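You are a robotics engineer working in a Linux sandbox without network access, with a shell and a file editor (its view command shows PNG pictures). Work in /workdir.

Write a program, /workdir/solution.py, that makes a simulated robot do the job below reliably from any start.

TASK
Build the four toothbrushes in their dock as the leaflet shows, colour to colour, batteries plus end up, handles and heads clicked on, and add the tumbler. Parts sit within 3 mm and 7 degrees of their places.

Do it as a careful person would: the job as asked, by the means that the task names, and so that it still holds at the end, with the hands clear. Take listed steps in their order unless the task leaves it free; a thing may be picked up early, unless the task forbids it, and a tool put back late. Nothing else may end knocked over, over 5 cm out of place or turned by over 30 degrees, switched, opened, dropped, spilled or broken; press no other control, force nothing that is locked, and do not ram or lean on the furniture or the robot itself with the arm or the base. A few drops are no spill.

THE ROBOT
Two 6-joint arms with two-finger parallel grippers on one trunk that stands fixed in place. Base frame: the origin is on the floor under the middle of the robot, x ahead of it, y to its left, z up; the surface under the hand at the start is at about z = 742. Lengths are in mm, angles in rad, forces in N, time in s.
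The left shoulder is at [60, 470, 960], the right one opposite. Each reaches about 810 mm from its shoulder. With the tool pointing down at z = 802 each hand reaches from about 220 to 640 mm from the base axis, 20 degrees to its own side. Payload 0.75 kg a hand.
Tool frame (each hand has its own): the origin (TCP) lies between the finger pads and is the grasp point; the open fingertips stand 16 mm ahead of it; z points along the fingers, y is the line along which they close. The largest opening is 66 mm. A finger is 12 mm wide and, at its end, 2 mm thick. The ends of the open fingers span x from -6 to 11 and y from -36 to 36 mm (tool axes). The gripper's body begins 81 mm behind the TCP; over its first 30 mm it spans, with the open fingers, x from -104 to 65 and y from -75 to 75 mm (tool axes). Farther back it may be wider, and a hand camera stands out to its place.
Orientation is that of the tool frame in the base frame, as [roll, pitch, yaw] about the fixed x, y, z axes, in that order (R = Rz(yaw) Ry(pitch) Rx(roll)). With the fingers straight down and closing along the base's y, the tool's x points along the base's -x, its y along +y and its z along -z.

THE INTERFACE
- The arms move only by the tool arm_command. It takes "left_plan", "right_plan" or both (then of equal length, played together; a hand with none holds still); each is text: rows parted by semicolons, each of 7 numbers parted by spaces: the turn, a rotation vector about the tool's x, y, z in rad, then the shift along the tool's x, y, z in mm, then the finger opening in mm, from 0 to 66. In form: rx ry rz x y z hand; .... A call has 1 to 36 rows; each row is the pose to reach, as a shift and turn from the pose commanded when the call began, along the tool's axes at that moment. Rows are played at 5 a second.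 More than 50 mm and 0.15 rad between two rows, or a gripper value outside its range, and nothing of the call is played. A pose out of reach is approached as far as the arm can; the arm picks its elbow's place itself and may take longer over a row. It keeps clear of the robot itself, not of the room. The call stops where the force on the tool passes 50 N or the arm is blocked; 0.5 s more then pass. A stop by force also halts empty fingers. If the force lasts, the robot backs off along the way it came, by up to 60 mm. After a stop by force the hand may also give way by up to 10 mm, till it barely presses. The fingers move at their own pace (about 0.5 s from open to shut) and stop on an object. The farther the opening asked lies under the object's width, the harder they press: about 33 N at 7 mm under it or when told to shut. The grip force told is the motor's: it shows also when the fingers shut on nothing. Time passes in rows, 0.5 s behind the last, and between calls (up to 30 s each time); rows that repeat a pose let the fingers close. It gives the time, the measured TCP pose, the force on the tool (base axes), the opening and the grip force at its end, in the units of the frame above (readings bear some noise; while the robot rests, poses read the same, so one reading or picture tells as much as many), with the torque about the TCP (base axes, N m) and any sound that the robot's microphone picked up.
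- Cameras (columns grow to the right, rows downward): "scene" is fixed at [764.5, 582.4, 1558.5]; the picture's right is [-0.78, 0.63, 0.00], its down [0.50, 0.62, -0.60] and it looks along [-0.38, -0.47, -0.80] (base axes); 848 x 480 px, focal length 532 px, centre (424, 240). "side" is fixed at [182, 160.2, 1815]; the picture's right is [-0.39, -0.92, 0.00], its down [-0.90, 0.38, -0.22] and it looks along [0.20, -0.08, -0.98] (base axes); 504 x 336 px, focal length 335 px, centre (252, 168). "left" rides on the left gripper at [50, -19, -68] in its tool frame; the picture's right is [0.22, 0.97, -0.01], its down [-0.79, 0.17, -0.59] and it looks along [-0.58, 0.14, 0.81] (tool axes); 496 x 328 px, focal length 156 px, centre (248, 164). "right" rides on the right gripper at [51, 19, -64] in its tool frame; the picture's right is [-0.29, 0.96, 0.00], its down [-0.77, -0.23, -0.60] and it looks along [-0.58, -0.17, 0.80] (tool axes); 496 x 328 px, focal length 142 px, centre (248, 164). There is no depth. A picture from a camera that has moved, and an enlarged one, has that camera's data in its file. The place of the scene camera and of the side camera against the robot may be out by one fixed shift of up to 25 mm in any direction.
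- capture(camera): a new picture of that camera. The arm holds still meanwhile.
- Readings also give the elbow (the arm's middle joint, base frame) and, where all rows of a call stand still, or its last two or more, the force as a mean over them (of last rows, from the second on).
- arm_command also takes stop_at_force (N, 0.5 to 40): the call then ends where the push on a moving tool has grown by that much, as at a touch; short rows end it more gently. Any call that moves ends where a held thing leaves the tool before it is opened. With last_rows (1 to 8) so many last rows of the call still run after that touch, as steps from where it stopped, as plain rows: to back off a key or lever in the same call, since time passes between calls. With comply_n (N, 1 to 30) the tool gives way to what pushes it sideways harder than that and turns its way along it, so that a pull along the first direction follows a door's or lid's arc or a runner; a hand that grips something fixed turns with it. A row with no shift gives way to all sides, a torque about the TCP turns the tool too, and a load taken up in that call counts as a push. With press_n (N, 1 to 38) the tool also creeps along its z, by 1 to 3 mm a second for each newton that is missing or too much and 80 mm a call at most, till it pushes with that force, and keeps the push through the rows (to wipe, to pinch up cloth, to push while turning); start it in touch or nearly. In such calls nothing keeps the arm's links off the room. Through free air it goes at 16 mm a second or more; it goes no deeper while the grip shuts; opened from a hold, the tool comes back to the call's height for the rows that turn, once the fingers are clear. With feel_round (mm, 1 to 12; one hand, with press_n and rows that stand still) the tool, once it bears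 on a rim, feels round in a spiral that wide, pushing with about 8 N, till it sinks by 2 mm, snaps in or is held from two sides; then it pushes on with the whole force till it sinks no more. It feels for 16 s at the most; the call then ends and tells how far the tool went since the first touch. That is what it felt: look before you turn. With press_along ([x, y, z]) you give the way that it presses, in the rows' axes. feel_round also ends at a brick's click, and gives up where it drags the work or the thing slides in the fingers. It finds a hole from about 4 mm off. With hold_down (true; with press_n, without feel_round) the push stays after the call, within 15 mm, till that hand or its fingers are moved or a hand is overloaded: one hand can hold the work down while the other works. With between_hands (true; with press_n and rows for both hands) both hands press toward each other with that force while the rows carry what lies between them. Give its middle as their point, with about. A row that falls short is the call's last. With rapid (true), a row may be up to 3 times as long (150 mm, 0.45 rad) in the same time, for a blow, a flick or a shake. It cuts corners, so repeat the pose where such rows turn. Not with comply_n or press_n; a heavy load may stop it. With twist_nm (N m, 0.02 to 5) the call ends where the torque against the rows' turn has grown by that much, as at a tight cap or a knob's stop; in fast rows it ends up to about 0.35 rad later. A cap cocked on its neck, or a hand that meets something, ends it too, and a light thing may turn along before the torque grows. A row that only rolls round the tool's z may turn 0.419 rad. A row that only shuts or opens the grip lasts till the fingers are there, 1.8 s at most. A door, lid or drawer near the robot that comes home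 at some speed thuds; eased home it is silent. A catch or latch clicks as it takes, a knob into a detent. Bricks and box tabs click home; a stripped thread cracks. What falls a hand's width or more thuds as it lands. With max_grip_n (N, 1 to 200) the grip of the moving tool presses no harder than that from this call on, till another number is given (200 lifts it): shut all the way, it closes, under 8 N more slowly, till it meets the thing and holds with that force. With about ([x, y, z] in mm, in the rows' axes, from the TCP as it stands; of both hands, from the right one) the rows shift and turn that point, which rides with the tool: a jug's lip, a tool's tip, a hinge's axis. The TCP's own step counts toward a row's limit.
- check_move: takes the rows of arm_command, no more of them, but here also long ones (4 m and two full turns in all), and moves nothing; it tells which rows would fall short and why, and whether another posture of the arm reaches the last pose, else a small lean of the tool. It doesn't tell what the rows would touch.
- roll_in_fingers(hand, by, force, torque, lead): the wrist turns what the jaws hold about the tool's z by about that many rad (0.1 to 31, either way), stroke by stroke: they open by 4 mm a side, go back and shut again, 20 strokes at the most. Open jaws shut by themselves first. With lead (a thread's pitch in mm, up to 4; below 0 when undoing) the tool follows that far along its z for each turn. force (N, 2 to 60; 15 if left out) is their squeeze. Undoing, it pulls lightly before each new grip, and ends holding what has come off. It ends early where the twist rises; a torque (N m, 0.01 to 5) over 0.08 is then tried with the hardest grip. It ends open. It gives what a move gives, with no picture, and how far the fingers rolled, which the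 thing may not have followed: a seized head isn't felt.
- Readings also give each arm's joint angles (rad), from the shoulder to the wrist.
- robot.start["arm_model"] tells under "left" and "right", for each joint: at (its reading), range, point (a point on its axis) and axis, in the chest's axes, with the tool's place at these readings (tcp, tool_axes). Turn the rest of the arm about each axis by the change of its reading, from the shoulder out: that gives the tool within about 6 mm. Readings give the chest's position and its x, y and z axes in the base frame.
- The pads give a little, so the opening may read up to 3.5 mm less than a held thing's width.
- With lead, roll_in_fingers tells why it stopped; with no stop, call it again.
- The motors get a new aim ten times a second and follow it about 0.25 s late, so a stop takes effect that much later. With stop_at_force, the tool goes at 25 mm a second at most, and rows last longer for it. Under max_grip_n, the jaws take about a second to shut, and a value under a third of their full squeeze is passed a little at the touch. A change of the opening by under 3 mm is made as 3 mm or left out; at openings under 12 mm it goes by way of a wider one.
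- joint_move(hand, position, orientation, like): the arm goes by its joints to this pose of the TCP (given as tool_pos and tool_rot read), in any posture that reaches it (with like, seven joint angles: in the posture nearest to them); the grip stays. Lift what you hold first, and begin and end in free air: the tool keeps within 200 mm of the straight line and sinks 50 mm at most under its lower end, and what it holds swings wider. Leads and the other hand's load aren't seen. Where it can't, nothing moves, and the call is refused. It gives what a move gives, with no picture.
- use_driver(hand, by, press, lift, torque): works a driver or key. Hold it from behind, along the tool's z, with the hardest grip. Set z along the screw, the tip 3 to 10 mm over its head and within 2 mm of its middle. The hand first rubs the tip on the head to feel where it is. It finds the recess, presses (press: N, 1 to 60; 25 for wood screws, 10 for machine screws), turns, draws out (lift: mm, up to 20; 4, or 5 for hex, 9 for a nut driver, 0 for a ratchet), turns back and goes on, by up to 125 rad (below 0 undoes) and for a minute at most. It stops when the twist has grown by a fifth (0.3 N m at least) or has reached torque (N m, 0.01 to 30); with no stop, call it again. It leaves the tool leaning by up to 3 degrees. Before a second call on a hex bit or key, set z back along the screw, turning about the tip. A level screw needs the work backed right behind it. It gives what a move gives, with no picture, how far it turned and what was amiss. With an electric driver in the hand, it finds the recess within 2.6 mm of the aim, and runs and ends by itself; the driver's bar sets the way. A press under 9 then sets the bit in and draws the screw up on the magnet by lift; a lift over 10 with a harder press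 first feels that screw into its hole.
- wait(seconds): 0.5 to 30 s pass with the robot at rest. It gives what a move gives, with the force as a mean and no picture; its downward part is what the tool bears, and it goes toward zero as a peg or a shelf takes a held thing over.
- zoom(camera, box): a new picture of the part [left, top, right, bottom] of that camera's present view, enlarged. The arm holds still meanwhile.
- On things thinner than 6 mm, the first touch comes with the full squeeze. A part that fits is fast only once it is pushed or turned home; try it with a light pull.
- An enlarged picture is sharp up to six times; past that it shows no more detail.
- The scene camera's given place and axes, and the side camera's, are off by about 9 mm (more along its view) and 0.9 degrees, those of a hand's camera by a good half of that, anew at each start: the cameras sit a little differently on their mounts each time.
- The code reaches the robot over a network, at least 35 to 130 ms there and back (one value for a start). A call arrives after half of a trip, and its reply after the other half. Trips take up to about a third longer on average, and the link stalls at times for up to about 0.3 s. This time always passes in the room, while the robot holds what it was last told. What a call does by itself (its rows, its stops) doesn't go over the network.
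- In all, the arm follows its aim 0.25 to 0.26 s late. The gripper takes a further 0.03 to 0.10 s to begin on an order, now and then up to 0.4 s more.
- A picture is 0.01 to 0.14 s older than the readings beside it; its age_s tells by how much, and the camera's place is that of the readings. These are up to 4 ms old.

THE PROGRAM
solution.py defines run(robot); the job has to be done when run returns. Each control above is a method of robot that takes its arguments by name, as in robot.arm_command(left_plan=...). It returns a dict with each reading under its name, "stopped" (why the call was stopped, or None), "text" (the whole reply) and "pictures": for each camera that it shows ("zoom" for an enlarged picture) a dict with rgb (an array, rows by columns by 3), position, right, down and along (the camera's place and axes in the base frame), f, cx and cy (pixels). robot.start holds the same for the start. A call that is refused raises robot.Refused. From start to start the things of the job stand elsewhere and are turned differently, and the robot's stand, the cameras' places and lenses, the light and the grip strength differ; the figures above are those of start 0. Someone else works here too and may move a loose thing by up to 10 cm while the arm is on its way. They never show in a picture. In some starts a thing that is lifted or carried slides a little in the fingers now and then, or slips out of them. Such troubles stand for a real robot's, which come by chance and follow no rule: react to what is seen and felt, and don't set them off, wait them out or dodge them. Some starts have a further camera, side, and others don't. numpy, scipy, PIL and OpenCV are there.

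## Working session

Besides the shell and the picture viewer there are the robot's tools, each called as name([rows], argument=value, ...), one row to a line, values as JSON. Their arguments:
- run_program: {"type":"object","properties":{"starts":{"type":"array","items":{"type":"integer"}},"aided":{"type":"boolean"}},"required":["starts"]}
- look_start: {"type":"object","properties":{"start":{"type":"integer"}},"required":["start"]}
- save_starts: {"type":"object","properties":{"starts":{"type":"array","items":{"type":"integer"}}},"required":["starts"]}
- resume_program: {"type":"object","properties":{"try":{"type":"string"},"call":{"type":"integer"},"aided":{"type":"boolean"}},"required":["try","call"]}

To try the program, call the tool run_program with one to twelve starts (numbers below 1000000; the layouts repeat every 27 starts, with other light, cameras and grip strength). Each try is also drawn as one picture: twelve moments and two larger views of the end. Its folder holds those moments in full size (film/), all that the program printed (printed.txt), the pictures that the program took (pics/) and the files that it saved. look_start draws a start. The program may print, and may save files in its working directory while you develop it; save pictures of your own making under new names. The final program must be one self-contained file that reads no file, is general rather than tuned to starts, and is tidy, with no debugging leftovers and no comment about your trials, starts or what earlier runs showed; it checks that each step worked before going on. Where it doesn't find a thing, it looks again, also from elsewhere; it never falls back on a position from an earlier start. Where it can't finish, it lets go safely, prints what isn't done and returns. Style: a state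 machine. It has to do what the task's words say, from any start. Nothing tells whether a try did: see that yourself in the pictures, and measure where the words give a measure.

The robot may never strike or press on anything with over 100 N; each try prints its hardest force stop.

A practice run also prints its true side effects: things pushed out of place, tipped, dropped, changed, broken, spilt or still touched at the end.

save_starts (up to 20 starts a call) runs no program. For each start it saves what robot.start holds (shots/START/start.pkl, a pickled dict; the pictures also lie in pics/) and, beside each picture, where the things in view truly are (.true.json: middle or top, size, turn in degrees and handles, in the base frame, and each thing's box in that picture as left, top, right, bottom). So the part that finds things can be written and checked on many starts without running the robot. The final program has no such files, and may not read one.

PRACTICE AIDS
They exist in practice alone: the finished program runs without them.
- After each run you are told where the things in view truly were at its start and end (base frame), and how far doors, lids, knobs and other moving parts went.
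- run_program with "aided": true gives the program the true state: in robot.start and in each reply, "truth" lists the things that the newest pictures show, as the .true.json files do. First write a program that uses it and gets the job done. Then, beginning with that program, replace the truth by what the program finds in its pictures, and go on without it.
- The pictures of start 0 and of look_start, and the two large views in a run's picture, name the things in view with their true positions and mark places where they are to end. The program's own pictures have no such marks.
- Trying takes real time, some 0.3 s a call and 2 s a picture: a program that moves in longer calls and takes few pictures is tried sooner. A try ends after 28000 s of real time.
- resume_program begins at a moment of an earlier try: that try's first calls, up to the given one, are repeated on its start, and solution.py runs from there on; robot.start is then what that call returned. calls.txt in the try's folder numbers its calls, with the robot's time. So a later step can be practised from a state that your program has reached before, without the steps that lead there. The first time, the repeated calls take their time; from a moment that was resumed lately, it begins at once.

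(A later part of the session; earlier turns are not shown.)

View /workdir/v/a.png

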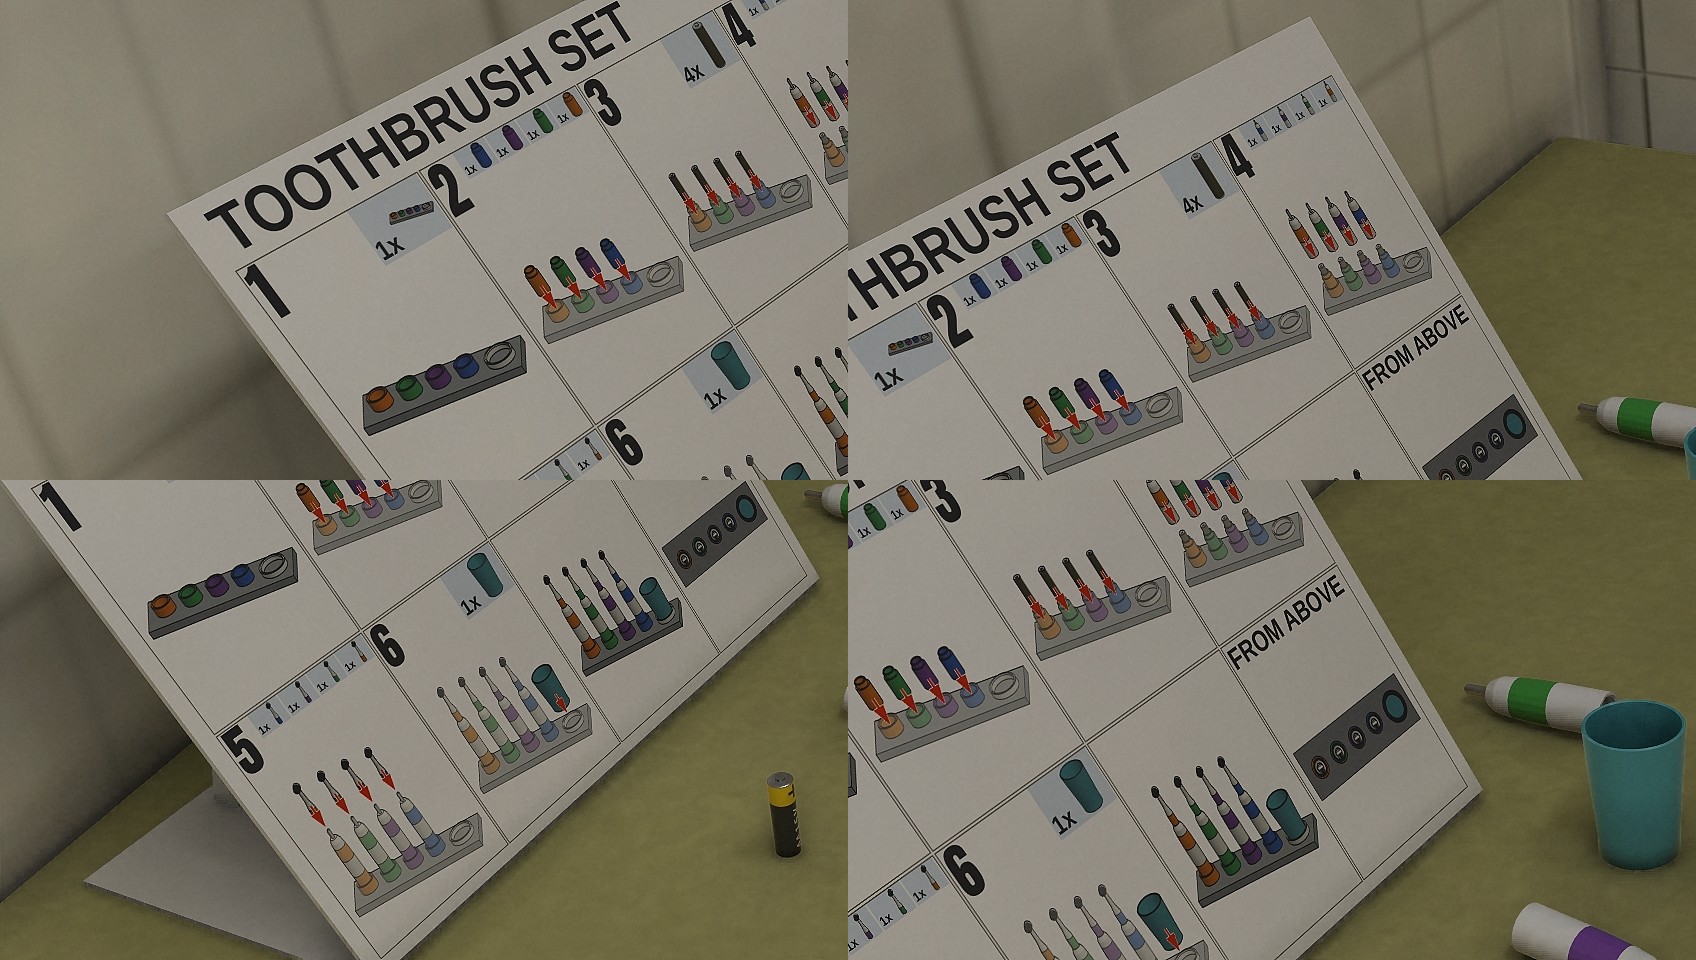

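View /workdir/v/b.png

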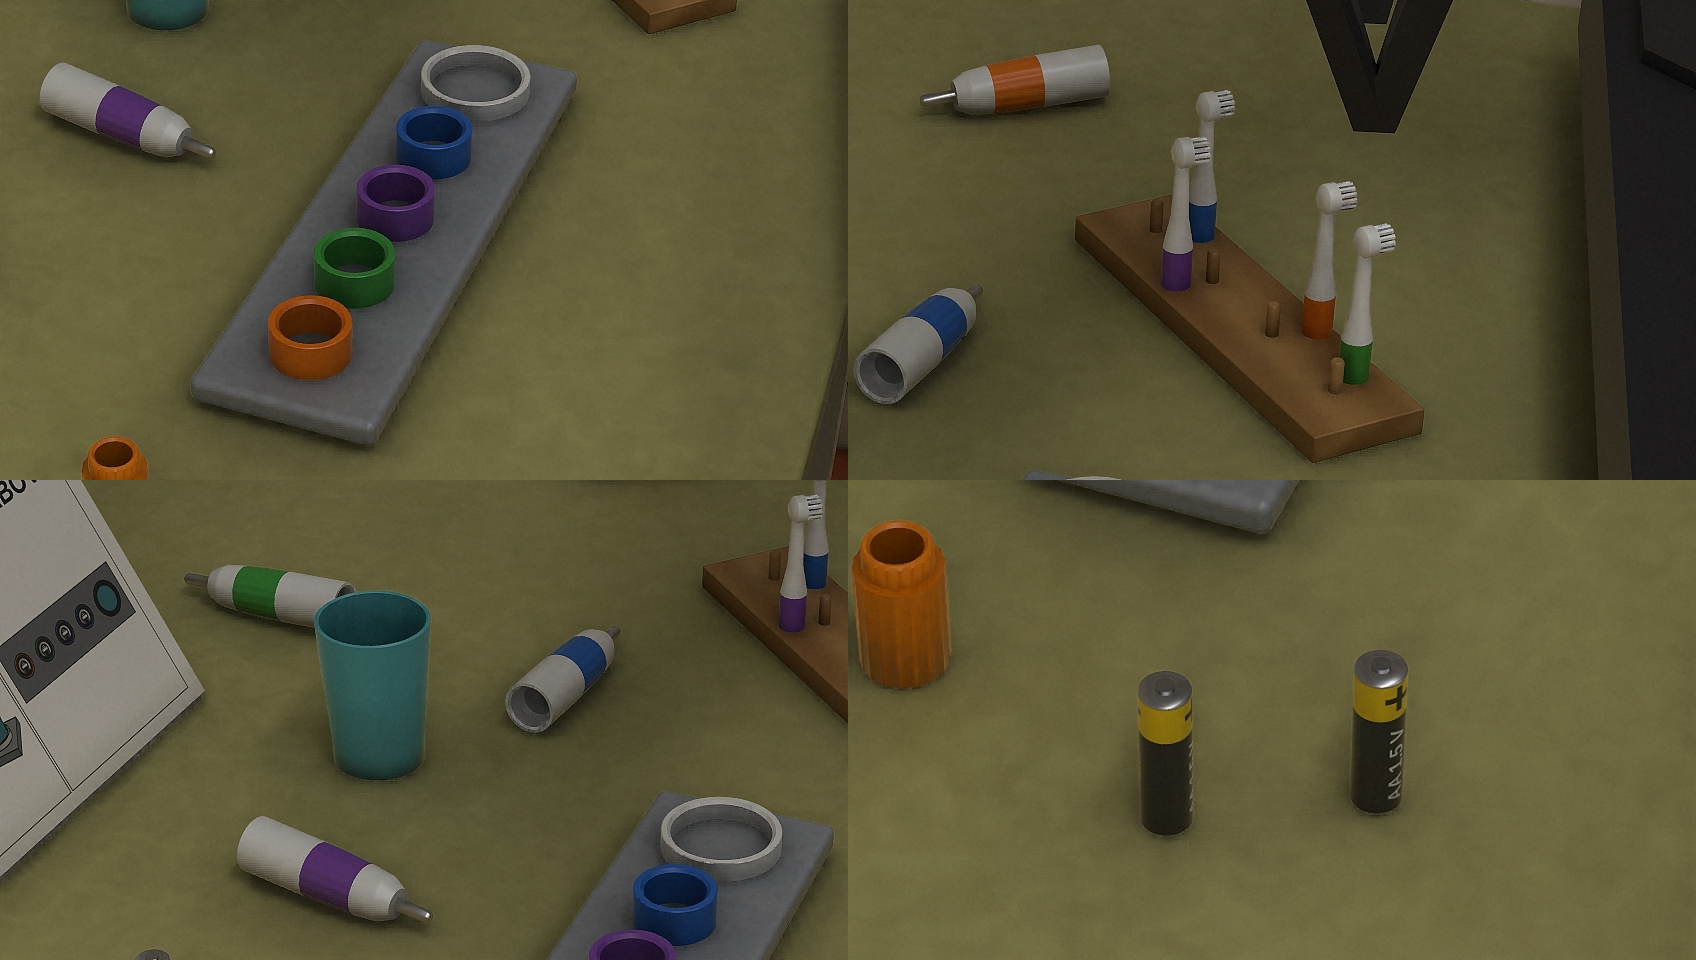

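```bash
cd /workdir; cat > tr.py <<'E'
import json,glob
def truth(s):
    out={}
    for f in glob.glob(f'/workdir/shots/{s}/pics/*.true.json'):
        for t in json.load(open(f))['things']:
            out[(t['name'],tuple(t['centre']))]=t
    return list(out.values())
E
python3 - <<'E'
from tr import truth
import collections, numpy as np
by=collections.defaultdict(list)
for s in range(14):
    for t in truth(s):
        k=t['name'].split()[-1]
        by[k].append((s,t))
for k,v in by.items():
    c=np.array([t['centre'] for s,t in v])
    print(k,len(v),'min',c.min(0),'max',c.max(0),'tilts',set(t['tilt'] for s,t in v), 'keys',set(sum([list(t) for s,t in v],[])))
    print('   sizes',sorted(set((s,tuple(t['size']),tuple(t['foot_top_z'])) for s,t in v)))
for s,t in by['dock']: print(s,t['centre'],t['yaw'])
for s,t in by['tumbler']: print(s,t['centre'],end='; ')
print()
for s in range(14): print(s,[ (t['name'][0],t['centre'][:2],t['yaw']) for q,t in by['head'] if q==s])
E
```

```text
dock 14 min [ 302. -112.  751.] max [460. 121. 766.] tilts {0} keys {'centre', 'size', 'foot_top_z', 'yaw', 'tilt', 'name', 'box'}
   sizes [(0, (297.0, 87.0, 35.0), (742.0, 777.0)), (1, (273.0, 80.0, 32.0), (742.0, 774.0)), (2, (268.0, 79.0, 31.0), (739.0, 770.0)), (3, (304.0, 89.0, 36.0), (746.0, 781.0)), (4, (311.0, 91.0, 36.0), (743.0, 779.0)), (5, (288.0, 85.0, 34.0), (746.0, 780.0)), (6, (310.0, 91.0, 36.0), (733.0, 769.0)), (7, (290.0, 85.0, 34.0), (740.0, 774.0)), (8, (281.0, 82.0, 33.0), (749.0, 782.0)), (9, (279.0, 82.0, 33.0), (745.0, 778.0)), (10, (304.0, 89.0, 36.0), (735.0, 770.0)), (11, (309.0, 90.0, 36.0), (740.0, 776.0)), (12, (313.0, 92.0, 37.0), (740.0, 777.0)), (13, (297.0, 87.0, 35.0), (737.0, 772.0))]
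barrel 56 min [ 223. -106.  757.] max [667. 589. 771.] tilts {0} keys {'centre', 'size', 'foot_top_z', 'yaw', 'tilt', 'name', 'box'}
   sizes [(0, (27.0, 27.0, 45.0), (742.0, 787.0)), (1, (24.0, 24.0, 41.0), (742.0, 784.0)), (2, (24.0, 24.0, 41.0), (739.0, 779.0)), (3, (27.0, 27.0, 46.0), (746.0, 792.0)), (4, (28.0, 28.0, 47.0), (743.0, 790.0)), (5, (26.0, 26.0, 44.0), (746.0, 789.0)), (6, (28.0, 28.0, 47.0), (733.0, 780.0)), (7, (26.0, 26.0, 44.0), (740.0, 784.0)), (8, (25.0, 25.0, 43.0), (749.0, 792.0)), (9, (25.0, 25.0, 42.0), (745.0, 787.0)), (10, (27.0, 27.0, 46.0), (735.0, 781.0)), (11, (28.0, 28.0, 47.0), (740.0, 787.0)), (12, (28.0, 28.0, 47.0), (740.0, 787.0)), (13, (27.0, 27.0, 45.0), (737.0, 782.0))]
battery 56 min [202. -67. 760.] max [629. 571. 774.] tilts {0} keys {'centre', 'size', 'foot_top_z', 'yaw', 'tilt', 'name', 'box'}
   sizes [(0, (14.0, 14.0, 52.0), (742.0, 793.0)), (1, (13.0, 13.0, 47.0), (742.0, 790.0)), (2, (13.0, 13.0, 46.0), (739.0, 785.0)), (3, (15.0, 15.0, 53.0), (746.0, 799.0)), (4, (15.0, 15.0, 54.0), (743.0, 797.0)), (5, (14.0, 14.0, 50.0), (746.0, 796.0)), (6, (15.0, 15.0, 54.0), (733.0, 787.0)), (7, (14.0, 14.0, 50.0), (740.0, 790.0)), (8, (14.0, 14.0, 49.0), (749.0, 798.0)), (9, (13.0, 13.0, 48.0), (745.0, 793.0)), (10, (15.0, 15.0, 53.0), (735.0, 787.0)), (11, (15.0, 15.0, 54.0), (740.0, 794.0)), (12, (15.0, 15.0, 54.0), (740.0, 794.0)), (13, (14.0, 14.0, 52.0), (737.0, 789.0))]
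tumbler 14 min [ 266. -229.  773.] max [607. 345. 786.] tilts {0} keys {'centre', 'size', 'foot_top_z', 'yaw', 'tilt', 'name', 'box'}
   sizes [(0, (55.0, 54.0, 77.0), (742.0, 819.0)), (1, (51.0, 50.0, 71.0), (742.0, 813.0)), (2, (50.0, 49.0, 70.0), (739.0, 808.0)), (3, (57.0, 55.0, 79.0), (746.0, 825.0)), (4, (58.0, 56.0, 81.0), (743.0, 823.0)), (5, (54.0, 52.0, 75.0), (746.0, 821.0)), (6, (58.0, 56.0, 80.0), (733.0, 814.0)), (7, (54.0, 53.0, 75.0), (740.0, 815.0)), (8, (52.0, 51.0, 73.0), (749.0, 822.0)), (9, (52.0, 51.0, 72.0), (745.0, 817.0)), (10, (57.0, 55.0, 79.0), (735.0, 813.0)), (11, (57.0, 56.0, 80.0), (740.0, 820.0)), (12, (58.0, 57.0, 81.0), (740.0, 821.0)), (13, (55.0, 54.0, 77.0), (737.0, 814.0))]
handle 42 min [ 290. -536.  746.] max [700. 261. 761.] tilts {93} keys {'centre', 'size', 'foot_top_z', 'yaw', 'tilt', 'name', 'box'}
   sizes [(0, (27.0, 27.0, 98.0), (736.0, 772.0)), (1, (24.0, 24.0, 90.0), (737.0, 770.0)), (2, (24.0, 24.0, 88.0), (733.0, 766.0)), (3, (27.0, 27.0, 100.0), (739.0, 777.0)), (4, (28.0, 28.0, 102.0), (737.0, 774.0)), (5, (26.0, 26.0, 95.0), (738.0, 777.0)), (5, (26.0, 26.0, 95.0), (740.0, 775.0)), (6, (28.0, 28.0, 102.0), (727.0, 765.0)), (7, (26.0, 26.0, 96.0), (731.0, 772.0)), (7, (26.0, 26.0, 96.0), (734.0, 769.0)), (8, (25.0, 25.0, 93.0), (744.0, 778.0)), (9, (25.0, 25.0, 92.0), (739.0, 773.0)), (10, (27.0, 27.0, 100.0), (728.0, 766.0)), (11, (28.0, 28.0, 102.0), (734.0, 772.0)), (12, (28.0, 28.0, 103.0), (733.0, 772.0)), (13, (27.0, 27.0, 98.0), (731.0, 767.0))]
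head 42 min [ 221. -449.  783.] max [454. -89. 796.] tilts {0} keys {'centre', 'size', 'foot_top_z', 'yaw', 'tilt', 'name', 'box'}
   sizes [(0, (14.0, 18.0, 73.0), (754.0, 827.0)), (1, (13.0, 16.0, 67.0), (755.0, 822.0)), (2, (13.0, 16.0, 66.0), (751.0, 817.0)), (3, (14.0, 18.0, 75.0), (758.0, 833.0)), (4, (15.0, 19.0, 77.0), (756.0, 833.0)), (5, (14.0, 17.0, 71.0), (758.0, 830.0)), (6, (15.0, 19.0, 77.0), (745.0, 821.0)), (7, (14.0, 17.0, 72.0), (752.0, 824.0)), (8, (13.0, 17.0, 69.0), (761.0, 831.0)), (9, (13.0, 17.0, 69.0), (757.0, 826.0)), (10, (14.0, 18.0, 75.0), (747.0, 822.0)), (11, (14.0, 18.0, 76.0), (752.0, 828.0)), (12, (15.0, 19.0, 77.0), (753.0, 830.0)), (13, (14.0, 18.0, 73.0), (750.0, 823.0))]
0 [366.0, -22.0, 759.0] -81.0
1 [385.0, -59.0, 758.0] -103.0
2 [402.0, 121.0, 755.0] -170.0
3 [352.0, 118.0, 764.0] -86.0
4 [359.0, -80.0, 761.0] -100.0
5 [337.0, -2.0, 763.0] -73.0
6 [346.0, 33.0, 751.0] 94.0
7 [411.0, -27.0, 757.0] 29.0
8 [302.0, 23.0, 766.0] -95.0
9 [335.0, -19.0, 761.0] -97.0
10 [375.0, -112.0, 752.0] -82.0
11 [328.0, -20.0, 758.0] 82.0
12 [395.0, -15.0, 758.0] -77.0
13 [460.0, 63.0, 755.0] -83.0
0 [474.0, 111.0, 780.0]; 1 [524.0, -229.0, 778.0]; 2 [266.0, 345.0, 774.0]; 3 [534.0, 133.0, 785.0]; 4 [440.0, -209.0, 783.0]; 5 [497.0, 120.0, 783.0]; 6 [407.0, 277.0, 773.0]; 7 [356.0, 208.0, 777.0]; 8 [555.0, -33.0, 786.0]; 9 [519.0, 39.0, 781.0]; 10 [533.0, 17.0, 774.0]; 11 [547.0, -73.0, 780.0]; 12 [551.0, -22.0, 780.0]; 13 [607.0, 150.0, 776.0]; 
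0 [('o', [331.0, -275.0], -109.0), ('g', [330.0, -243.0], -104.0), ('p', [317.0, -355.0], -110.0)]
1 [('o', [286.0, -325.0], -62.0), ('g', [269.0, -291.0], -58.0), ('p', [347.0, -356.0], -65.0)]
2 [('o', [314.0, -191.0], -92.0), ('g', [317.0, -89.0], -92.0), ('p', [315.0, -140.0], -92.0)]
3 [('o', [269.0, -217.0], -133.0), ('g', [329.0, -126.0], -114.0), ('p', [222.0, -242.0], -138.0)]
4 [('o', [231.0, -319.0], -95.0), ('g', [262.0, -410.0], -45.0), ('p', [236.0, -360.0], -88.0)]
5 [('o', [396.0, -288.0], -100.0), ('g', [436.0, -253.0], -117.0), ('p', [395.0, -336.0], -95.0)]
6 [('o', [367.0, -299.0], -53.0), ('g', [312.0, -223.0], -53.0), ('p', [340.0, -261.0], -53.0)]
7 [('o', [274.0, -277.0], -81.0), ('g', [265.0, -378.0], -83.0), ('p', [265.0, -336.0], -95.0)]
8 [('o', [238.0, -276.0], -110.0), ('g', [262.0, -227.0], -66.0), ('p', [228.0, -329.0], -121.0)]
9 [('o', [222.0, -270.0], -73.0), ('g', [257.0, -364.0], -67.0), ('p', [221.0, -213.0], -83.0)]
10 [('o', [304.0, -431.0], -130.0), ('g', [361.0, -368.0], -128.0), ('p', [279.0, -449.0], -122.0)]
11 [('o', [283.0, -396.0], -90.0), ('g', [282.0, -306.0], -90.0), ('p', [282.0, -351.0], -90.0)]
12 [('o', [310.0, -327.0], -91.0), ('g', [311.0, -226.0], -91.0), ('p', [310.0, -276.0], -91.0)]
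13 [('o', [415.0, -216.0], -104.0), ('g', [454.0, -190.0], -112.0), ('p', [386.0, -303.0], -109.0)]
```

View /workdir/runs/002_start1/film.png

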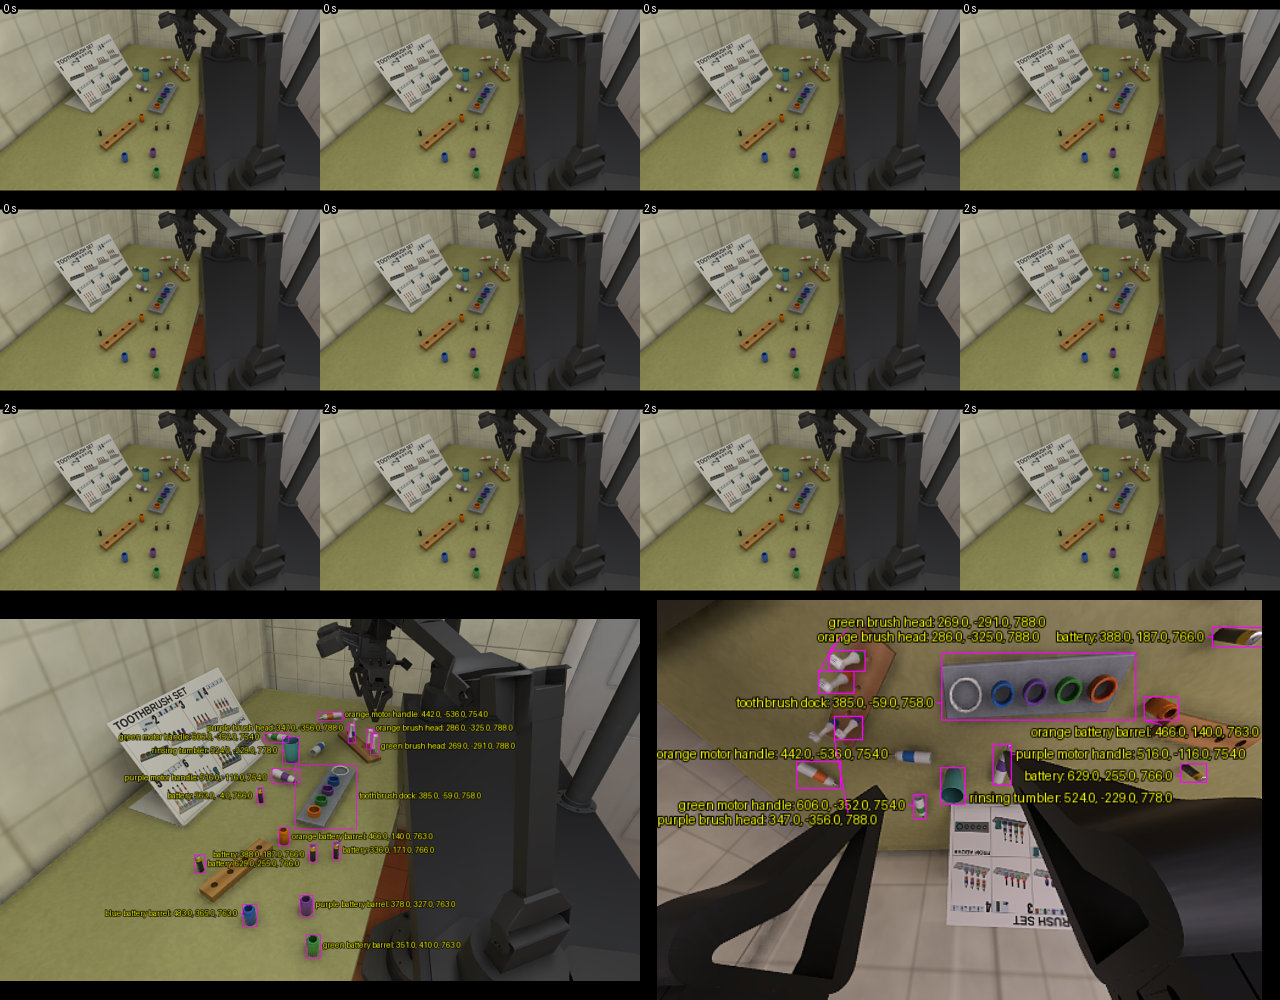

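```bash
cd /workdir; cat > solution.py <<'E'
import numpy as np, time, json, pickle, os
from PIL import Image
def run(robot):
    log=[]
    def call(name,**k):
        t=time.time()
        try:
            r=getattr(robot,name)(**k)
        except robot.Refused as e:
            print('refused',name,k,e); return None
        dt=time.time()-t
        log.append((name,k,{a:b for a,b in r.items() if a!='pictures'}))
        print(name,str(k)[:70],'%.2fs'%dt,list(r.get('pictures',{})),r.get('time'),r.get('right_tool_pos'),r.get('right_tool_rot'),r.get('right_ft_force'),r.get('right_joint angles'),r['stopped'])
        return r
    print(os.getcwd(),os.cpu_count(),[a for a in dir(robot) if not a.startswith('_')])
    r=call('arm_command',right_plan='0 0 0 0 0 0 66'); print(r['text'])
    r=call('joint_move',hand='right',position=[350,-200,950],orientation=[3.1416,0,3.1416]); print(r['text'])
    call('wait',seconds=2)
    for ax in range(3):
        for sgn in (1,-1):
            for i in range(10):
                d=[0,0,0]; d[ax]=sgn*1.0
                call('arm_command',right_plan='0 0 0 %g %g %g 66'%tuple(d))
    r=call('check_move',right_plan='0 0 0 -600 0 0 66'); print(r['text'])
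    r=call('capture',camera='right')
    r=call('zoom',camera='right',box=[200,100,300,200])
    r=call('zoom',camera='scene',box=[300,140,350,180])
    r=call('zoom',camera='scene',box=[275,160,325,210])
    r=call('capture',camera='side')
    pickle.dump(log,open('log.pkl','wb'))
E
```

```text
(no output)
```

run_program(starts=[1])

```text
start 1: the program ran to its end; ended at 50 s after 69 calls; force stops 0; side effects: none; picture: runs/003_start1/film.png
truly, at the start (base frame, mm): toothbrush dock middle [385.0, -59.0, 758.0], turned -103.0 degrees; orange battery barrel middle [466.0, 140.0, 763.0], turned 57.0 degrees; battery middle [388.0, 187.0, 766.0], turned 1.0 degrees; green battery barrel middle [351.0, 410.0, 763.0], turned 35.0 degrees; battery middle [629.0, 255.0, 766.0], turned -106.0 degrees; purple battery barrel middle [378.0, 327.0, 763.0], turned 49.0 degrees; battery middle [563.0, -4.0, 766.0], turned 174.0 degrees; blue battery barrel middle [483.0, 365.0, 763.0], turned -37.0 degrees; battery middle [336.0, 171.0, 766.0], turned -38.0 degrees; rinsing tumbler middle [524.0, -229.0, 778.0], turned 101.0 degrees; orange motor handle middle [442.0, -536.0, 754.0], turned -52.0 degrees; orange brush head middle [286.0, -325.0, 788.0], turned -62.0 degrees; green motor handle middle [606.0, -352.0, 754.0], turned -92.0 degrees; green brush head middle [269.0, -291.0, 788.0], turned -58.0 degrees; purple motor handle middle [516.0, -116.0, 754.0], turned 81.0 degrees; purple brush head middle [347.0, -356.0, 788.0], turned -65.0 degrees
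truly, at the end (base frame, mm): toothbrush dock middle [385.0, -59.0, 758.0], turned -103.0 degrees; orange battery barrel middle [466.0, 140.0, 763.0], turned 57.0 degrees; battery middle [388.0, 187.0, 766.0], turned 1.0 degrees; green battery barrel middle [351.0, 410.0, 763.0], turned 35.0 degrees; battery middle [629.0, 255.0, 766.0], turned -106.0 degrees; purple battery barrel middle [378.0, 327.0, 763.0], turned 49.0 degrees; battery middle [563.0, -4.0, 766.0], turned 174.0 degrees; blue battery barrel middle [483.0, 365.0, 763.0], turned -37.0 degrees; battery middle [336.0, 171.0, 766.0], turned -38.0 degrees; rinsing tumbler middle [524.0, -229.0, 778.0], turned 101.0 degrees; orange motor handle middle [442.0, -536.0, 754.0], turned -52.0 degrees; orange brush head middle [286.0, -325.0, 788.0], turned -62.0 degrees; green motor handle middle [606.0, -352.0, 754.0], turned -92.0 degrees; green brush head middle [269.0, -291.0, 788.0], turned -58.0 degrees; purple motor handle middle [516.0, -116.0, 754.0], turned 81.0 degrees; purple brush head middle [347.0, -356.0, 788.0], turned -65.0 degrees
4] [0.75, 0.202, 0.0, 1.735, 0.002, 1.223, 0.747] None
arm_command {'right_plan': '0 0 0 0 0 -1 66'} 0.43s [] 42.7 [348.8, -200.5, 934.3] [-3.129, -0.014, -3.14] [1.1, 1.6, 1.0] [0.75, 0.202, 0.0, 1.735, 0.002, 1.222, 0.747] None
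arm_command {'right_plan': '0 0 0 0 0 -1 66'} 0.30s [] 43.5 [348.8, -200.5, 934.3] [-3.129, -0.014, -3.14] [2.0, 1.8, -1.0] [0.75, 0.202, 0.0, 1.735, 0.002, 1.222, 0.747] None
arm_command {'right_plan': '0 0 0 0 0 -1 66'} 0.29s [] 44.2 [348.4, -200.9, 934.3] [-3.128, -0.016, -3.14] [-1.4, -0.1, -2.2] [0.75, 0.202, 0.0, 1.735, 0.002, 1.225, 0.747] None
arm_command {'right_plan': '0 0 0 0 0 -1 66'} 0.28s [] 45.0 [348.1, -201.4, 934.3] [-3.126, -0.017, -3.14] [1.0, -0.3, -2.4] [0.75, 0.202, 0.0, 1.735, 0.002, 1.229, 0.747] None
arm_command {'right_plan': '0 0 0 0 0 -1 66'} 0.28s [] 45.7 [347.6, -201.9, 934.3] [-3.124, -0.021, -3.14] [-0.8, -1.1, -3.4] [0.75, 0.202, 0.0, 1.735, 0.002, 1.232, 0.747] None
arm_command {'right_plan': '0 0 0 0 0 -1 66'} 0.29s [] 46.5 [347.6, -201.9, 934.3] [-3.124, -0.021, -3.14] [-1.3, -0.6, -3.0] [0.75, 0.202, 0.0, 1.735, 0.002, 1.232, 0.747] None
arm_command {'right_plan': '0 0 0 0 0 -1 66'} 0.28s [] 47.2 [347.1, -202.0, 934.4] [-3.122, -0.023, -3.14] [0.0, 1.7, -2.6] [0.75, 0.202, 0.0, 1.735, 0.002, 1.234, 0.747] None
arm_command {'right_plan': '0 0 0 0 0 -1 66'} 0.44s [] 48.0 [346.6, -202.4, 934.7] [-3.119, -0.024, -3.141] [0.0, -0.3, -3.2] [0.75, 0.202, 0.0, 1.735, 0.002, 1.239, 0.747] None
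arm_command {'right_plan': '0 0 0 0 0 -1 66'} 0.28s [] 48.8 [346.2, -203.0, 935.0] [-3.117, -0.028, 3.141] [0.1, -0.8, -3.2] [0.75, 0.202, 0.0, 1.735, 0.002, 1.243, 0.747] None
arm_command {'right_plan': '0 0 0 0 0 -1 66'} 0.30s [] 49.5 [346.7, -202.6, 935.9] [-3.118, -0.026, 3.141] [-0.6, -1.5, -4.7] [0.75, 0.202, 0.0, 1.73, 0.002, 1.246, 0.747] None
check_move {'right_plan': '0 0 0 -600 0 0 66'} 0.08s [] None None None None None None
right hand would fall short: row 1 (row 1: the arm is stretched; short by 382.0 mm and 0.0 rad; no clear posture reaches the last pose from here)
capture {'camera': 'right'} 0.28s ['right'] None None None None None None
zoom {'camera': 'right', 'box': [200, 100, 300, 200]} 0.27s ['zoom'] None None None None None None
zoom {'camera': 'scene', 'box': [300, 140, 350, 180]} 0.51s ['zoom'] None None None None None None
zoom {'camera': 'scene', 'box': [275, 160, 325, 210]} 0.47s ['zoom'] None None None None None None
capture {'camera': 'side'} 0.28s ['side'] None None None None None None
```

```bash
cd /workdir; cat runs/003_start1/printed.txt | sed "s/arm_command {'right_plan': //" | cut -c1-260
```

```text
/workdir/runs/003_start1 2 ['Refused', 'start']
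'0 0 0 0 0 0 66'} 0.30s [] 0.8 [315.9, -156.9, 1032.4] [-3.13, -0.01, -3.138] [-0.1, -1.8, -0.2] [0.885, 0.164, 0.0, 1.454, 0.002, 1.541, 0.88] None
time: 0.8
left_tool_pos: [280.2, 69.9, 1073.6]
left_tool_rot: [3.126, -0.007, 3.138]
left_ft_force: [-0.6, 2.1, -0.5]
left_mean force: [-1.01, 1.83, -1.09]
left_wrist_torque: [-0.09, 0.04, 0.02]
left_finger_gap: 66.0
left_grasp_force: 0.0
left_joint angles: [1.068, 0.375, 0.0, 1.007, 0.0, 1.777, 1.063]
left_elbow: [140.0, 324.8, 1216.8]
right_tool_pos: [315.9, -156.9, 1032.4]
right_tool_rot: [-3.13, -0.01, -3.138]
right_ft_force: [-0.1, -1.8, -0.2]
right_mean force: [-0.87, -1.46, -0.84]
right_wrist_torque: [0.07, 0.01, 0.04]
right_finger_gap: 66.0
right_grasp_force: 0.1
right_joint angles: [0.885, 0.164, 0.0, 1.454, 0.002, 1.541, 0.88]
right_elbow: [128.0, -387.0, 1245.9]
right joints allow a turn about the tool's z of: [2.094, -3.84]
chest position: [-0.0, -0.2, 960.0]
chest axes: [[1.0, 0.0, 0.0], [0.0, 1.0, 0.0], [0.0, 0.0, 1.0]]
joint_move {'hand': 'right', 'position': [350, -200, 950], 'orientation': [3.1416 0.42s [] 1.8 [349.6, -199.9, 949.4] [-3.136, -0.005, 3.14] [1.1, 1.5, 1.9] [0.75, 0.183, 0.0, 1.71, 0.002, 1.255, 0.749] None
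time: 1.8
left_tool_pos: [280.2, 69.9, 1073.6]
left_tool_rot: [3.126, -0.007, 3.138]
left_ft_force: [-1.9, 2.6, -1.5]
left_wrist_torque: [-0.1, 0.03, -0.02]
left_finger_gap: 66.0
left_grasp_force: 0.2
left_joint angles: [1.068, 0.375, 0.0, 1.007, 0.0, 1.777, 1.063]
left_elbow: [140.0, 324.8, 1216.8]
right_tool_pos: [349.6, -199.9, 949.4]
right_tool_rot: [-3.136, -0.005, 3.14]
right_ft_force: [1.1, 1.5, 1.9]
right_wrist_torque: [-0.12, 0.14, 0.0]
right_finger_gap: 66.0
right_grasp_force: 0.0
right_joint angles: [0.75, 0.183, 0.0, 1.71, 0.002, 1.255, 0.749]
right_elbow: [143.0, -393.0, 1244.0]
chest position: [-0.0, -0.2, 960.0]
chest axes: [[1.0, 0.0, 0.0], [0.0, 1.0, 0.0], [0.0, 0.0, 1.0]]
wait {'seconds': 2} 0.80s [] 4.4 [349.5, -199.9, 949.1] [-3.138, -0.005, 3.141] [0.8, 0.9, 3.2] [0.75, 0.183, 0.0, 1.712, 0.002, 1.253, 0.749] None
'0 0 0 1 0 0 66'} 0.27s [] 5.1 [349.0, -200.3, 947.8] [-3.136, -0.007, 3.141] [1.3, 0.7, 3.5] [0.75, 0.183, 0.0, 1.716, 0.002, 1.253, 0.749] None
'0 0 0 1 0 0 66'} 0.42s [] 5.9 [348.3, -201.0, 946.8] [-3.135, -0.009, 3.142] [0.7, 2.4, 2.9] [0.75, 0.183, 0.0, 1.721, 0.002, 1.251, 0.749] None
'0 0 0 1 0 0 66'} 0.28s [] 6.6 [346.8, -201.6, 944.9] [-3.131, -0.012, 3.141] [3.9, 2.8, 1.9] [0.75, 0.183, 0.0, 1.726, 0.002, 1.25, 0.749] None
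'0 0 0 1 0 0 66'} 0.28s [] 7.4 [346.4, -201.2, 944.8] [-3.131, -0.012, 3.141] [2.6, 1.5, 1.1] [0.752, 0.183, 0.0, 1.726, 0.002, 1.25, 0.75] None
'0 0 0 1 0 0 66'} 0.28s [] 8.1 [345.1, -201.1, 944.3] [-3.129, -0.014, 3.141] [3.9, 3.1, 1.4] [0.756, 0.183, 0.0, 1.73, 0.002, 1.25, 0.754] None
'0 0 0 1 0 0 66'} 0.28s [] 8.9 [343.9, -201.9, 943.2] [-3.126, -0.017, 3.141] [4.4, 3.9, 2.1] [0.756, 0.183, 0.0, 1.735, 0.002, 1.248, 0.756] None
'0 0 0 1 0 0 66'} 0.27s [] 9.6 [343.4, -201.4, 942.9] [-3.126, -0.017, 3.141] [4.6, 4.1, 1.6] [0.757, 0.183, 0.0, 1.735, 0.002, 1.248, 0.757] None
'0 0 0 1 0 0 66'} 0.28s [] 10.4 [342.3, -201.5, 941.5] [-3.124, -0.019, -3.141] [5.1, 3.4, 1.9] [0.761, 0.183, 0.0, 1.738, 0.002, 1.246, 0.759] None
'0 0 0 1 0 0 66'} 0.43s [] 11.1 [342.1, -201.2, 941.5] [-3.124, -0.019, -3.141] [5.3, 4.8, -0.7] [0.761, 0.182, 0.0, 1.74, 0.002, 1.246, 0.761] None
'0 0 0 1 0 0 66'} 0.29s [] 11.9 [340.7, -200.7, 940.7] [-3.122, -0.021, 3.141] [5.9, 5.5, 0.5] [0.764, 0.182, 0.0, 1.742, 0.002, 1.246, 0.763] None
'0 0 0 -1 0 0 66'} 0.29s [] 12.6 [340.0, -201.0, 940.1] [-3.122, -0.023, -3.141] [4.7, 3.9, -0.1] [0.764, 0.182, 0.0, 1.745, 0.002, 1.244, 0.763] None
'0 0 0 -1 0 0 66'} 0.30s [] 13.4 [340.0, -201.0, 940.1] [-3.122, -0.023, -3.141] [2.7, 3.8, -0.8] [0.764, 0.182, 0.0, 1.745, 0.002, 1.244, 0.763] None
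'0 0 0 -1 0 0 66'} 0.32s [] 14.2 [340.0, -201.0, 940.1] [-3.122, -0.023, -3.141] [3.5, 2.0, -1.1] [0.764, 0.183, 0.0, 1.745, 0.002, 1.244, 0.763] None
'0 0 0 -1 0 0 66'} 0.30s [] 15.0 [340.4, -201.4, 940.0] [-3.122, -0.023, -3.141] [1.0, 0.3, -1.7] [0.763, 0.183, 0.0, 1.745, 0.002, 1.244, 0.761] None
'0 0 0 -1 0 0 66'} 0.28s [] 15.7 [341.5, -202.6, 939.9] [-3.122, -0.023, -3.141] [-0.5, -1.6, -2.2] [0.759, 0.183, 0.0, 1.745, 0.002, 1.244, 0.757] None
'0 0 0 -1 0 0 66'} 0.46s [] 16.5 [341.6, -202.7, 939.9] [-3.122, -0.023, -3.141] [-2.0, -1.8, -1.6] [0.759, 0.183, 0.0, 1.745, 0.002, 1.244, 0.757] None
'0 0 0 -1 0 0 66'} 0.29s [] 17.2 [342.6, -202.6, 940.7] [-3.124, -0.019, 3.141] [-3.6, -3.1, -2.1] [0.757, 0.183, 0.0, 1.742, 0.002, 1.244, 0.756] None
'0 0 0 -1 0 0 66'} 0.31s [] 18.0 [344.1, -202.6, 941.7] [-3.126, -0.017, 3.141] [-4.6, -3.7, -2.2] [0.754, 0.183, 0.0, 1.738, 0.002, 1.244, 0.752] None
'0 0 0 -1 0 0 66'} 0.29s [] 18.7 [344.5, -202.3, 942.1] [-3.127, -0.016, -3.14] [-4.9, -4.4, -1.8] [0.754, 0.183, 0.0, 1.737, 0.002, 1.244, 0.752] None
'0 0 0 -1 0 0 66'} 0.30s [] 19.5 [346.5, -202.5, 943.6] [-3.129, -0.014, 3.141] [-4.6, -4.1, -2.0] [0.75, 0.183, 0.0, 1.731, 0.002, 1.246, 0.749] None
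'0 0 0 0 1 0 66'} 0.29s [] 20.2 [346.7, -202.1, 944.3] [-3.131, -0.014, 3.141] [-5.2, -6.1, -1.8] [0.75, 0.183, 0.0, 1.73, 0.002, 1.248, 0.749] None
'0 0 0 0 1 0 66'} 0.29s [] 21.0 [347.5, -201.8, 943.6] [-3.129, -0.014, 3.141] [-5.5, -6.1, -1.0] [0.75, 0.187, 0.0, 1.726, 0.002, 1.248, 0.749] None
'0 0 0 0 1 0 66'} 0.43s [] 21.7 [347.6, -201.7, 943.6] [-3.131, -0.014, 3.141] [-4.5, -4.7, -1.6] [0.75, 0.187, 0.0, 1.726, 0.002, 1.248, 0.749] None
'0 0 0 0 1 0 66'} 0.29s [] 22.5 [348.2, -199.9, 943.9] [-3.131, -0.012, -3.141] [-4.7, -5.7, -2.1] [0.752, 0.19, 0.0, 1.719, 0.002, 1.248, 0.75] None
'0 0 0 0 1 0 66'} 0.29s [] 23.2 [347.9, -199.3, 944.2] [-3.131, -0.012, -3.141] [-5.0, -5.3, -1.8] [0.754, 0.192, 0.0, 1.717, 0.002, 1.25, 0.752] None
'0 0 0 0 1 0 66'} 0.30s [] 24.0 [347.9, -197.4, 943.7] [-3.131, -0.012, -3.141] [-4.2, -5.4, -1.7] [0.757, 0.195, 0.0, 1.712, 0.002, 1.25, 0.756] None
'0 0 0 0 1 0 66'} 0.28s [] 24.7 [348.0, -197.0, 944.0] [-3.131, -0.012, -3.141] [-5.4, -5.5, -1.6] [0.759, 0.197, 0.0, 1.71, 0.002, 1.251, 0.757] None
'0 0 0 0 1 0 66'} 0.28s [] 25.5 [348.3, -196.2, 943.7] [-3.131, -0.012, -3.141] [-5.2, -5.5, -2.6] [0.759, 0.199, 0.0, 1.709, 0.002, 1.251, 0.759] None
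'0 0 0 0 1 0 66'} 0.29s [] 26.2 [348.1, -194.4, 943.6] [-3.131, -0.012, -3.141] [-5.3, -5.5, -1.4] [0.763, 0.202, 0.0, 1.703, 0.002, 1.253, 0.761] None
'0 0 0 0 1 0 66'} 0.41s [] 27.0 [348.1, -194.4, 943.6] [-3.131, -0.012, -3.141] [-5.4, -4.6, -2.4] [0.763, 0.202, 0.0, 1.703, 0.002, 1.253, 0.761] None
'0 0 0 0 -1 0 66'} 0.27s [] 27.7 [348.1, -194.4, 943.6] [-3.131, -0.012, -3.141] [-5.3, -5.5, -1.5] [0.763, 0.202, 0.0, 1.703, 0.002, 1.253, 0.761] None
'0 0 0 0 -1 0 66'} 0.28s [] 28.5 [348.1, -194.4, 943.6] [-3.131, -0.012, -3.141] [-1.4, -0.9, -0.2] [0.763, 0.202, 0.0, 1.703, 0.002, 1.253, 0.761] None
'0 0 0 0 -1 0 66'} 0.30s [] 29.2 [348.2, -194.4, 943.6] [-3.131, -0.012, -3.141] [-0.4, 0.0, 0.8] [0.763, 0.202, 0.0, 1.703, 0.002, 1.253, 0.761] None
'0 0 0 0 -1 0 66'} 0.27s [] 30.0 [348.3, -194.5, 943.6] [-3.131, -0.012, -3.141] [0.7, 0.9, 0.0] [0.763, 0.202, 0.0, 1.703, 0.002, 1.253, 0.761] None
'0 0 0 0 -1 0 66'} 0.28s [] 30.7 [348.8, -195.1, 943.7] [-3.131, -0.012, -3.141] [1.2, 2.4, 1.6] [0.759, 0.202, 0.0, 1.703, 0.002, 1.253, 0.757] None
'0 0 0 0 -1 0 66'} 0.28s [] 31.5 [349.3, -196.1, 943.3] [-3.129, -0.014, 3.142] [3.4, 2.6, 1.5] [0.757, 0.202, 0.0, 1.703, 0.002, 1.253, 0.756] None
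'0 0 0 0 -1 0 66'} 0.42s [] 32.2 [349.6, -196.5, 943.2] [-3.129, -0.014, 3.142] [3.5, 3.9, 0.8] [0.757, 0.202, 0.0, 1.703, 0.002, 1.253, 0.756] None
'0 0 0 0 -1 0 66'} 0.28s [] 33.0 [348.6, -198.0, 941.4] [-3.126, -0.018, 3.141] [5.1, 4.5, -0.6] [0.756, 0.202, 0.0, 1.71, 0.002, 1.253, 0.754] None
'0 0 0 0 -1 0 66'} 0.28s [] 33.7 [348.6, -198.0, 941.4] [-3.126, -0.018, 3.141] [4.6, 4.9, 1.3] [0.756, 0.202, 0.0, 1.71, 0.002, 1.253, 0.754] None
'0 0 0 0 -1 0 66'} 0.30s [] 34.5 [348.5, -199.9, 939.7] [-3.122, -0.021, 3.142] [5.3, 5.9, 0.7] [0.752, 0.202, 0.0, 1.716, 0.002, 1.251, 0.75] None
'0 0 0 0 0 1 66'} 0.28s [] 35.2 [348.7, -199.7, 939.6] [-3.124, -0.021, -3.14] [5.1, 5.3, 0.6] [0.752, 0.202, 0.0, 1.717, 0.002, 1.25, 0.749] None
'0 0 0 0 0 1 66'} 0.29s [] 36.0 [348.7, -199.7, 939.5] [-3.124, -0.021, -3.14] [5.0, 5.6, 0.7] [0.752, 0.202, 0.0, 1.717, 0.002, 1.25, 0.749] None
'0 0 0 0 0 1 66'} 0.28s [] 36.7 [348.8, -199.6, 939.2] [-3.124, -0.019, -3.14] [5.3, 5.2, 1.2] [0.752, 0.202, 0.0, 1.717, 0.002, 1.246, 0.749] None
'0 0 0 0 0 1 66'} 0.43s [] 37.5 [348.7, -199.6, 938.8] [-3.126, -0.017, -3.14] [4.4, 3.7, 1.5] [0.752, 0.202, 0.0, 1.719, 0.002, 1.243, 0.749] None
'0 0 0 0 0 1 66'} 0.28s [] 38.2 [349.2, -200.4, 938.0] [-3.126, -0.017, -3.14] [4.2, 4.0, 1.5] [0.75, 0.202, 0.0, 1.723, 0.002, 1.241, 0.747] None
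'0 0 0 0 0 1 66'} 0.29s [] 39.0 [348.9, -200.5, 936.5] [-3.126, -0.017, -3.14] [3.8, 3.3, 0.1] [0.75, 0.202, 0.0, 1.728, 0.002, 1.234, 0.747] None
'0 0 0 0 0 1 66'} 0.28s [] 39.7 [349.0, -200.5, 936.4] [-3.126, -0.017, -3.14] [4.1, 4.5, 1.5] [0.75, 0.202, 0.0, 1.728, 0.002, 1.234, 0.747] None
'0 0 0 0 0 1 66'} 0.29s [] 40.5 [349.1, -200.3, 935.8] [-3.129, -0.016, -3.14] [3.8, 3.4, 1.6] [0.75, 0.202, 0.0, 1.73, 0.002, 1.229, 0.747] None
'0 0 0 0 0 1 66'} 0.29s [] 41.2 [348.7, -200.5, 935.4] [-3.128, -0.016, -3.14] [3.8, 4.4, 1.7] [0.75, 0.202, 0.0, 1.731, 0.002, 1.227, 0.747] None
'0 0 0 0 0 1 66'} 0.29s [] 42.0 [348.9, -200.4, 934.4] [-3.129, -0.014, -3.14] [2.7, 3.1, 1.4] [0.75, 0.202, 0.0, 1.735, 0.002, 1.223, 0.747] None
'0 0 0 0 0 -1 66'} 0.43s [] 42.7 [348.8, -200.5, 934.3] [-3.129, -0.014, -3.14] [1.1, 1.6, 1.0] [0.75, 0.202, 0.0, 1.735, 0.002, 1.222, 0.747] None
'0 0 0 0 0 -1 66'} 0.30s [] 43.5 [348.8, -200.5, 934.3] [-3.129, -0.014, -3.14] [2.0, 1.8, -1.0] [0.75, 0.202, 0.0, 1.735, 0.002, 1.222, 0.747] None
'0 0 0 0 0 -1 66'} 0.29s [] 44.2 [348.4, -200.9, 934.3] [-3.128, -0.016, -3.14] [-1.4, -0.1, -2.2] [0.75, 0.202, 0.0, 1.735, 0.002, 1.225, 0.747] None
'0 0 0 0 0 -1 66'} 0.28s [] 45.0 [348.1, -201.4, 934.3] [-3.126, -0.017, -3.14] [1.0, -0.3, -2.4] [0.75, 0.202, 0.0, 1.735, 0.002, 1.229, 0.747] None
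'0 0 0 0 0 -1 66'} 0.28s [] 45.7 [347.6, -201.9, 934.3] [-3.124, -0.021, -3.14] [-0.8, -1.1, -3.4] [0.75, 0.202, 0.0, 1.735, 0.002, 1.232, 0.747] None
'0 0 0 0 0 -1 66'} 0.29s [] 46.5 [347.6, -201.9, 934.3] [-3.124, -0.021, -3.14] [-1.3, -0.6, -3.0] [0.75, 0.202, 0.0, 1.735, 0.002, 1.232, 0.747] None
'0 0 0 0 0 -1 66'} 0.28s [] 47.2 [347.1, -202.0, 934.4] [-3.122, -0.023, -3.14] [0.0, 1.7, -2.6] [0.75, 0.202, 0.0, 1.735, 0.002, 1.234, 0.747] None
'0 0 0 0 0 -1 66'} 0.44s [] 48.0 [346.6, -202.4, 934.7] [-3.119, -0.024, -3.141] [0.0, -0.3, -3.2] [0.75, 0.202, 0.0, 1.735, 0.002, 1.239, 0.747] None
'0 0 0 0 0 -1 66'} 0.28s [] 48.8 [346.2, -203.0, 935.0] [-3.117, -0.028, 3.141] [0.1, -0.8, -3.2] [0.75, 0.202, 0.0, 1.735, 0.002, 1.243, 0.747] None
'0 0 0 0 0 -1 66'} 0.30s [] 49.5 [346.7, -202.6, 935.9] [-3.118, -0.026, 3.141] [-0.6, -1.5, -4.7] [0.75, 0.202, 0.0, 1.73, 0.002, 1.246, 0.747] None
check_move {'right_plan': '0 0 0 -600 0 0 66'} 0.08s [] None None None None None None
right hand would fall short: row 1 (row 1: the arm is stretched; short by 382.0 mm and 0.0 rad; no clear posture reaches the last pose from here)
capture {'camera': 'right'} 0.28s ['right'] None None None None None None
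zoom {'camera': 'right', 'box': [200, 100, 300, 200]} 0.27s ['zoom'] None None None None None None
zoom {'camera': 'scene', 'box': [300, 140, 350, 180]} 0.51s ['zoom'] None None None None None None
zoom {'camera': 'scene', 'box': [275, 160, 325, 210]} 0.47s ['zoom'] None None None None None None
capture {'camera': 'side'} 0.28s ['side'] None None None None None None
```

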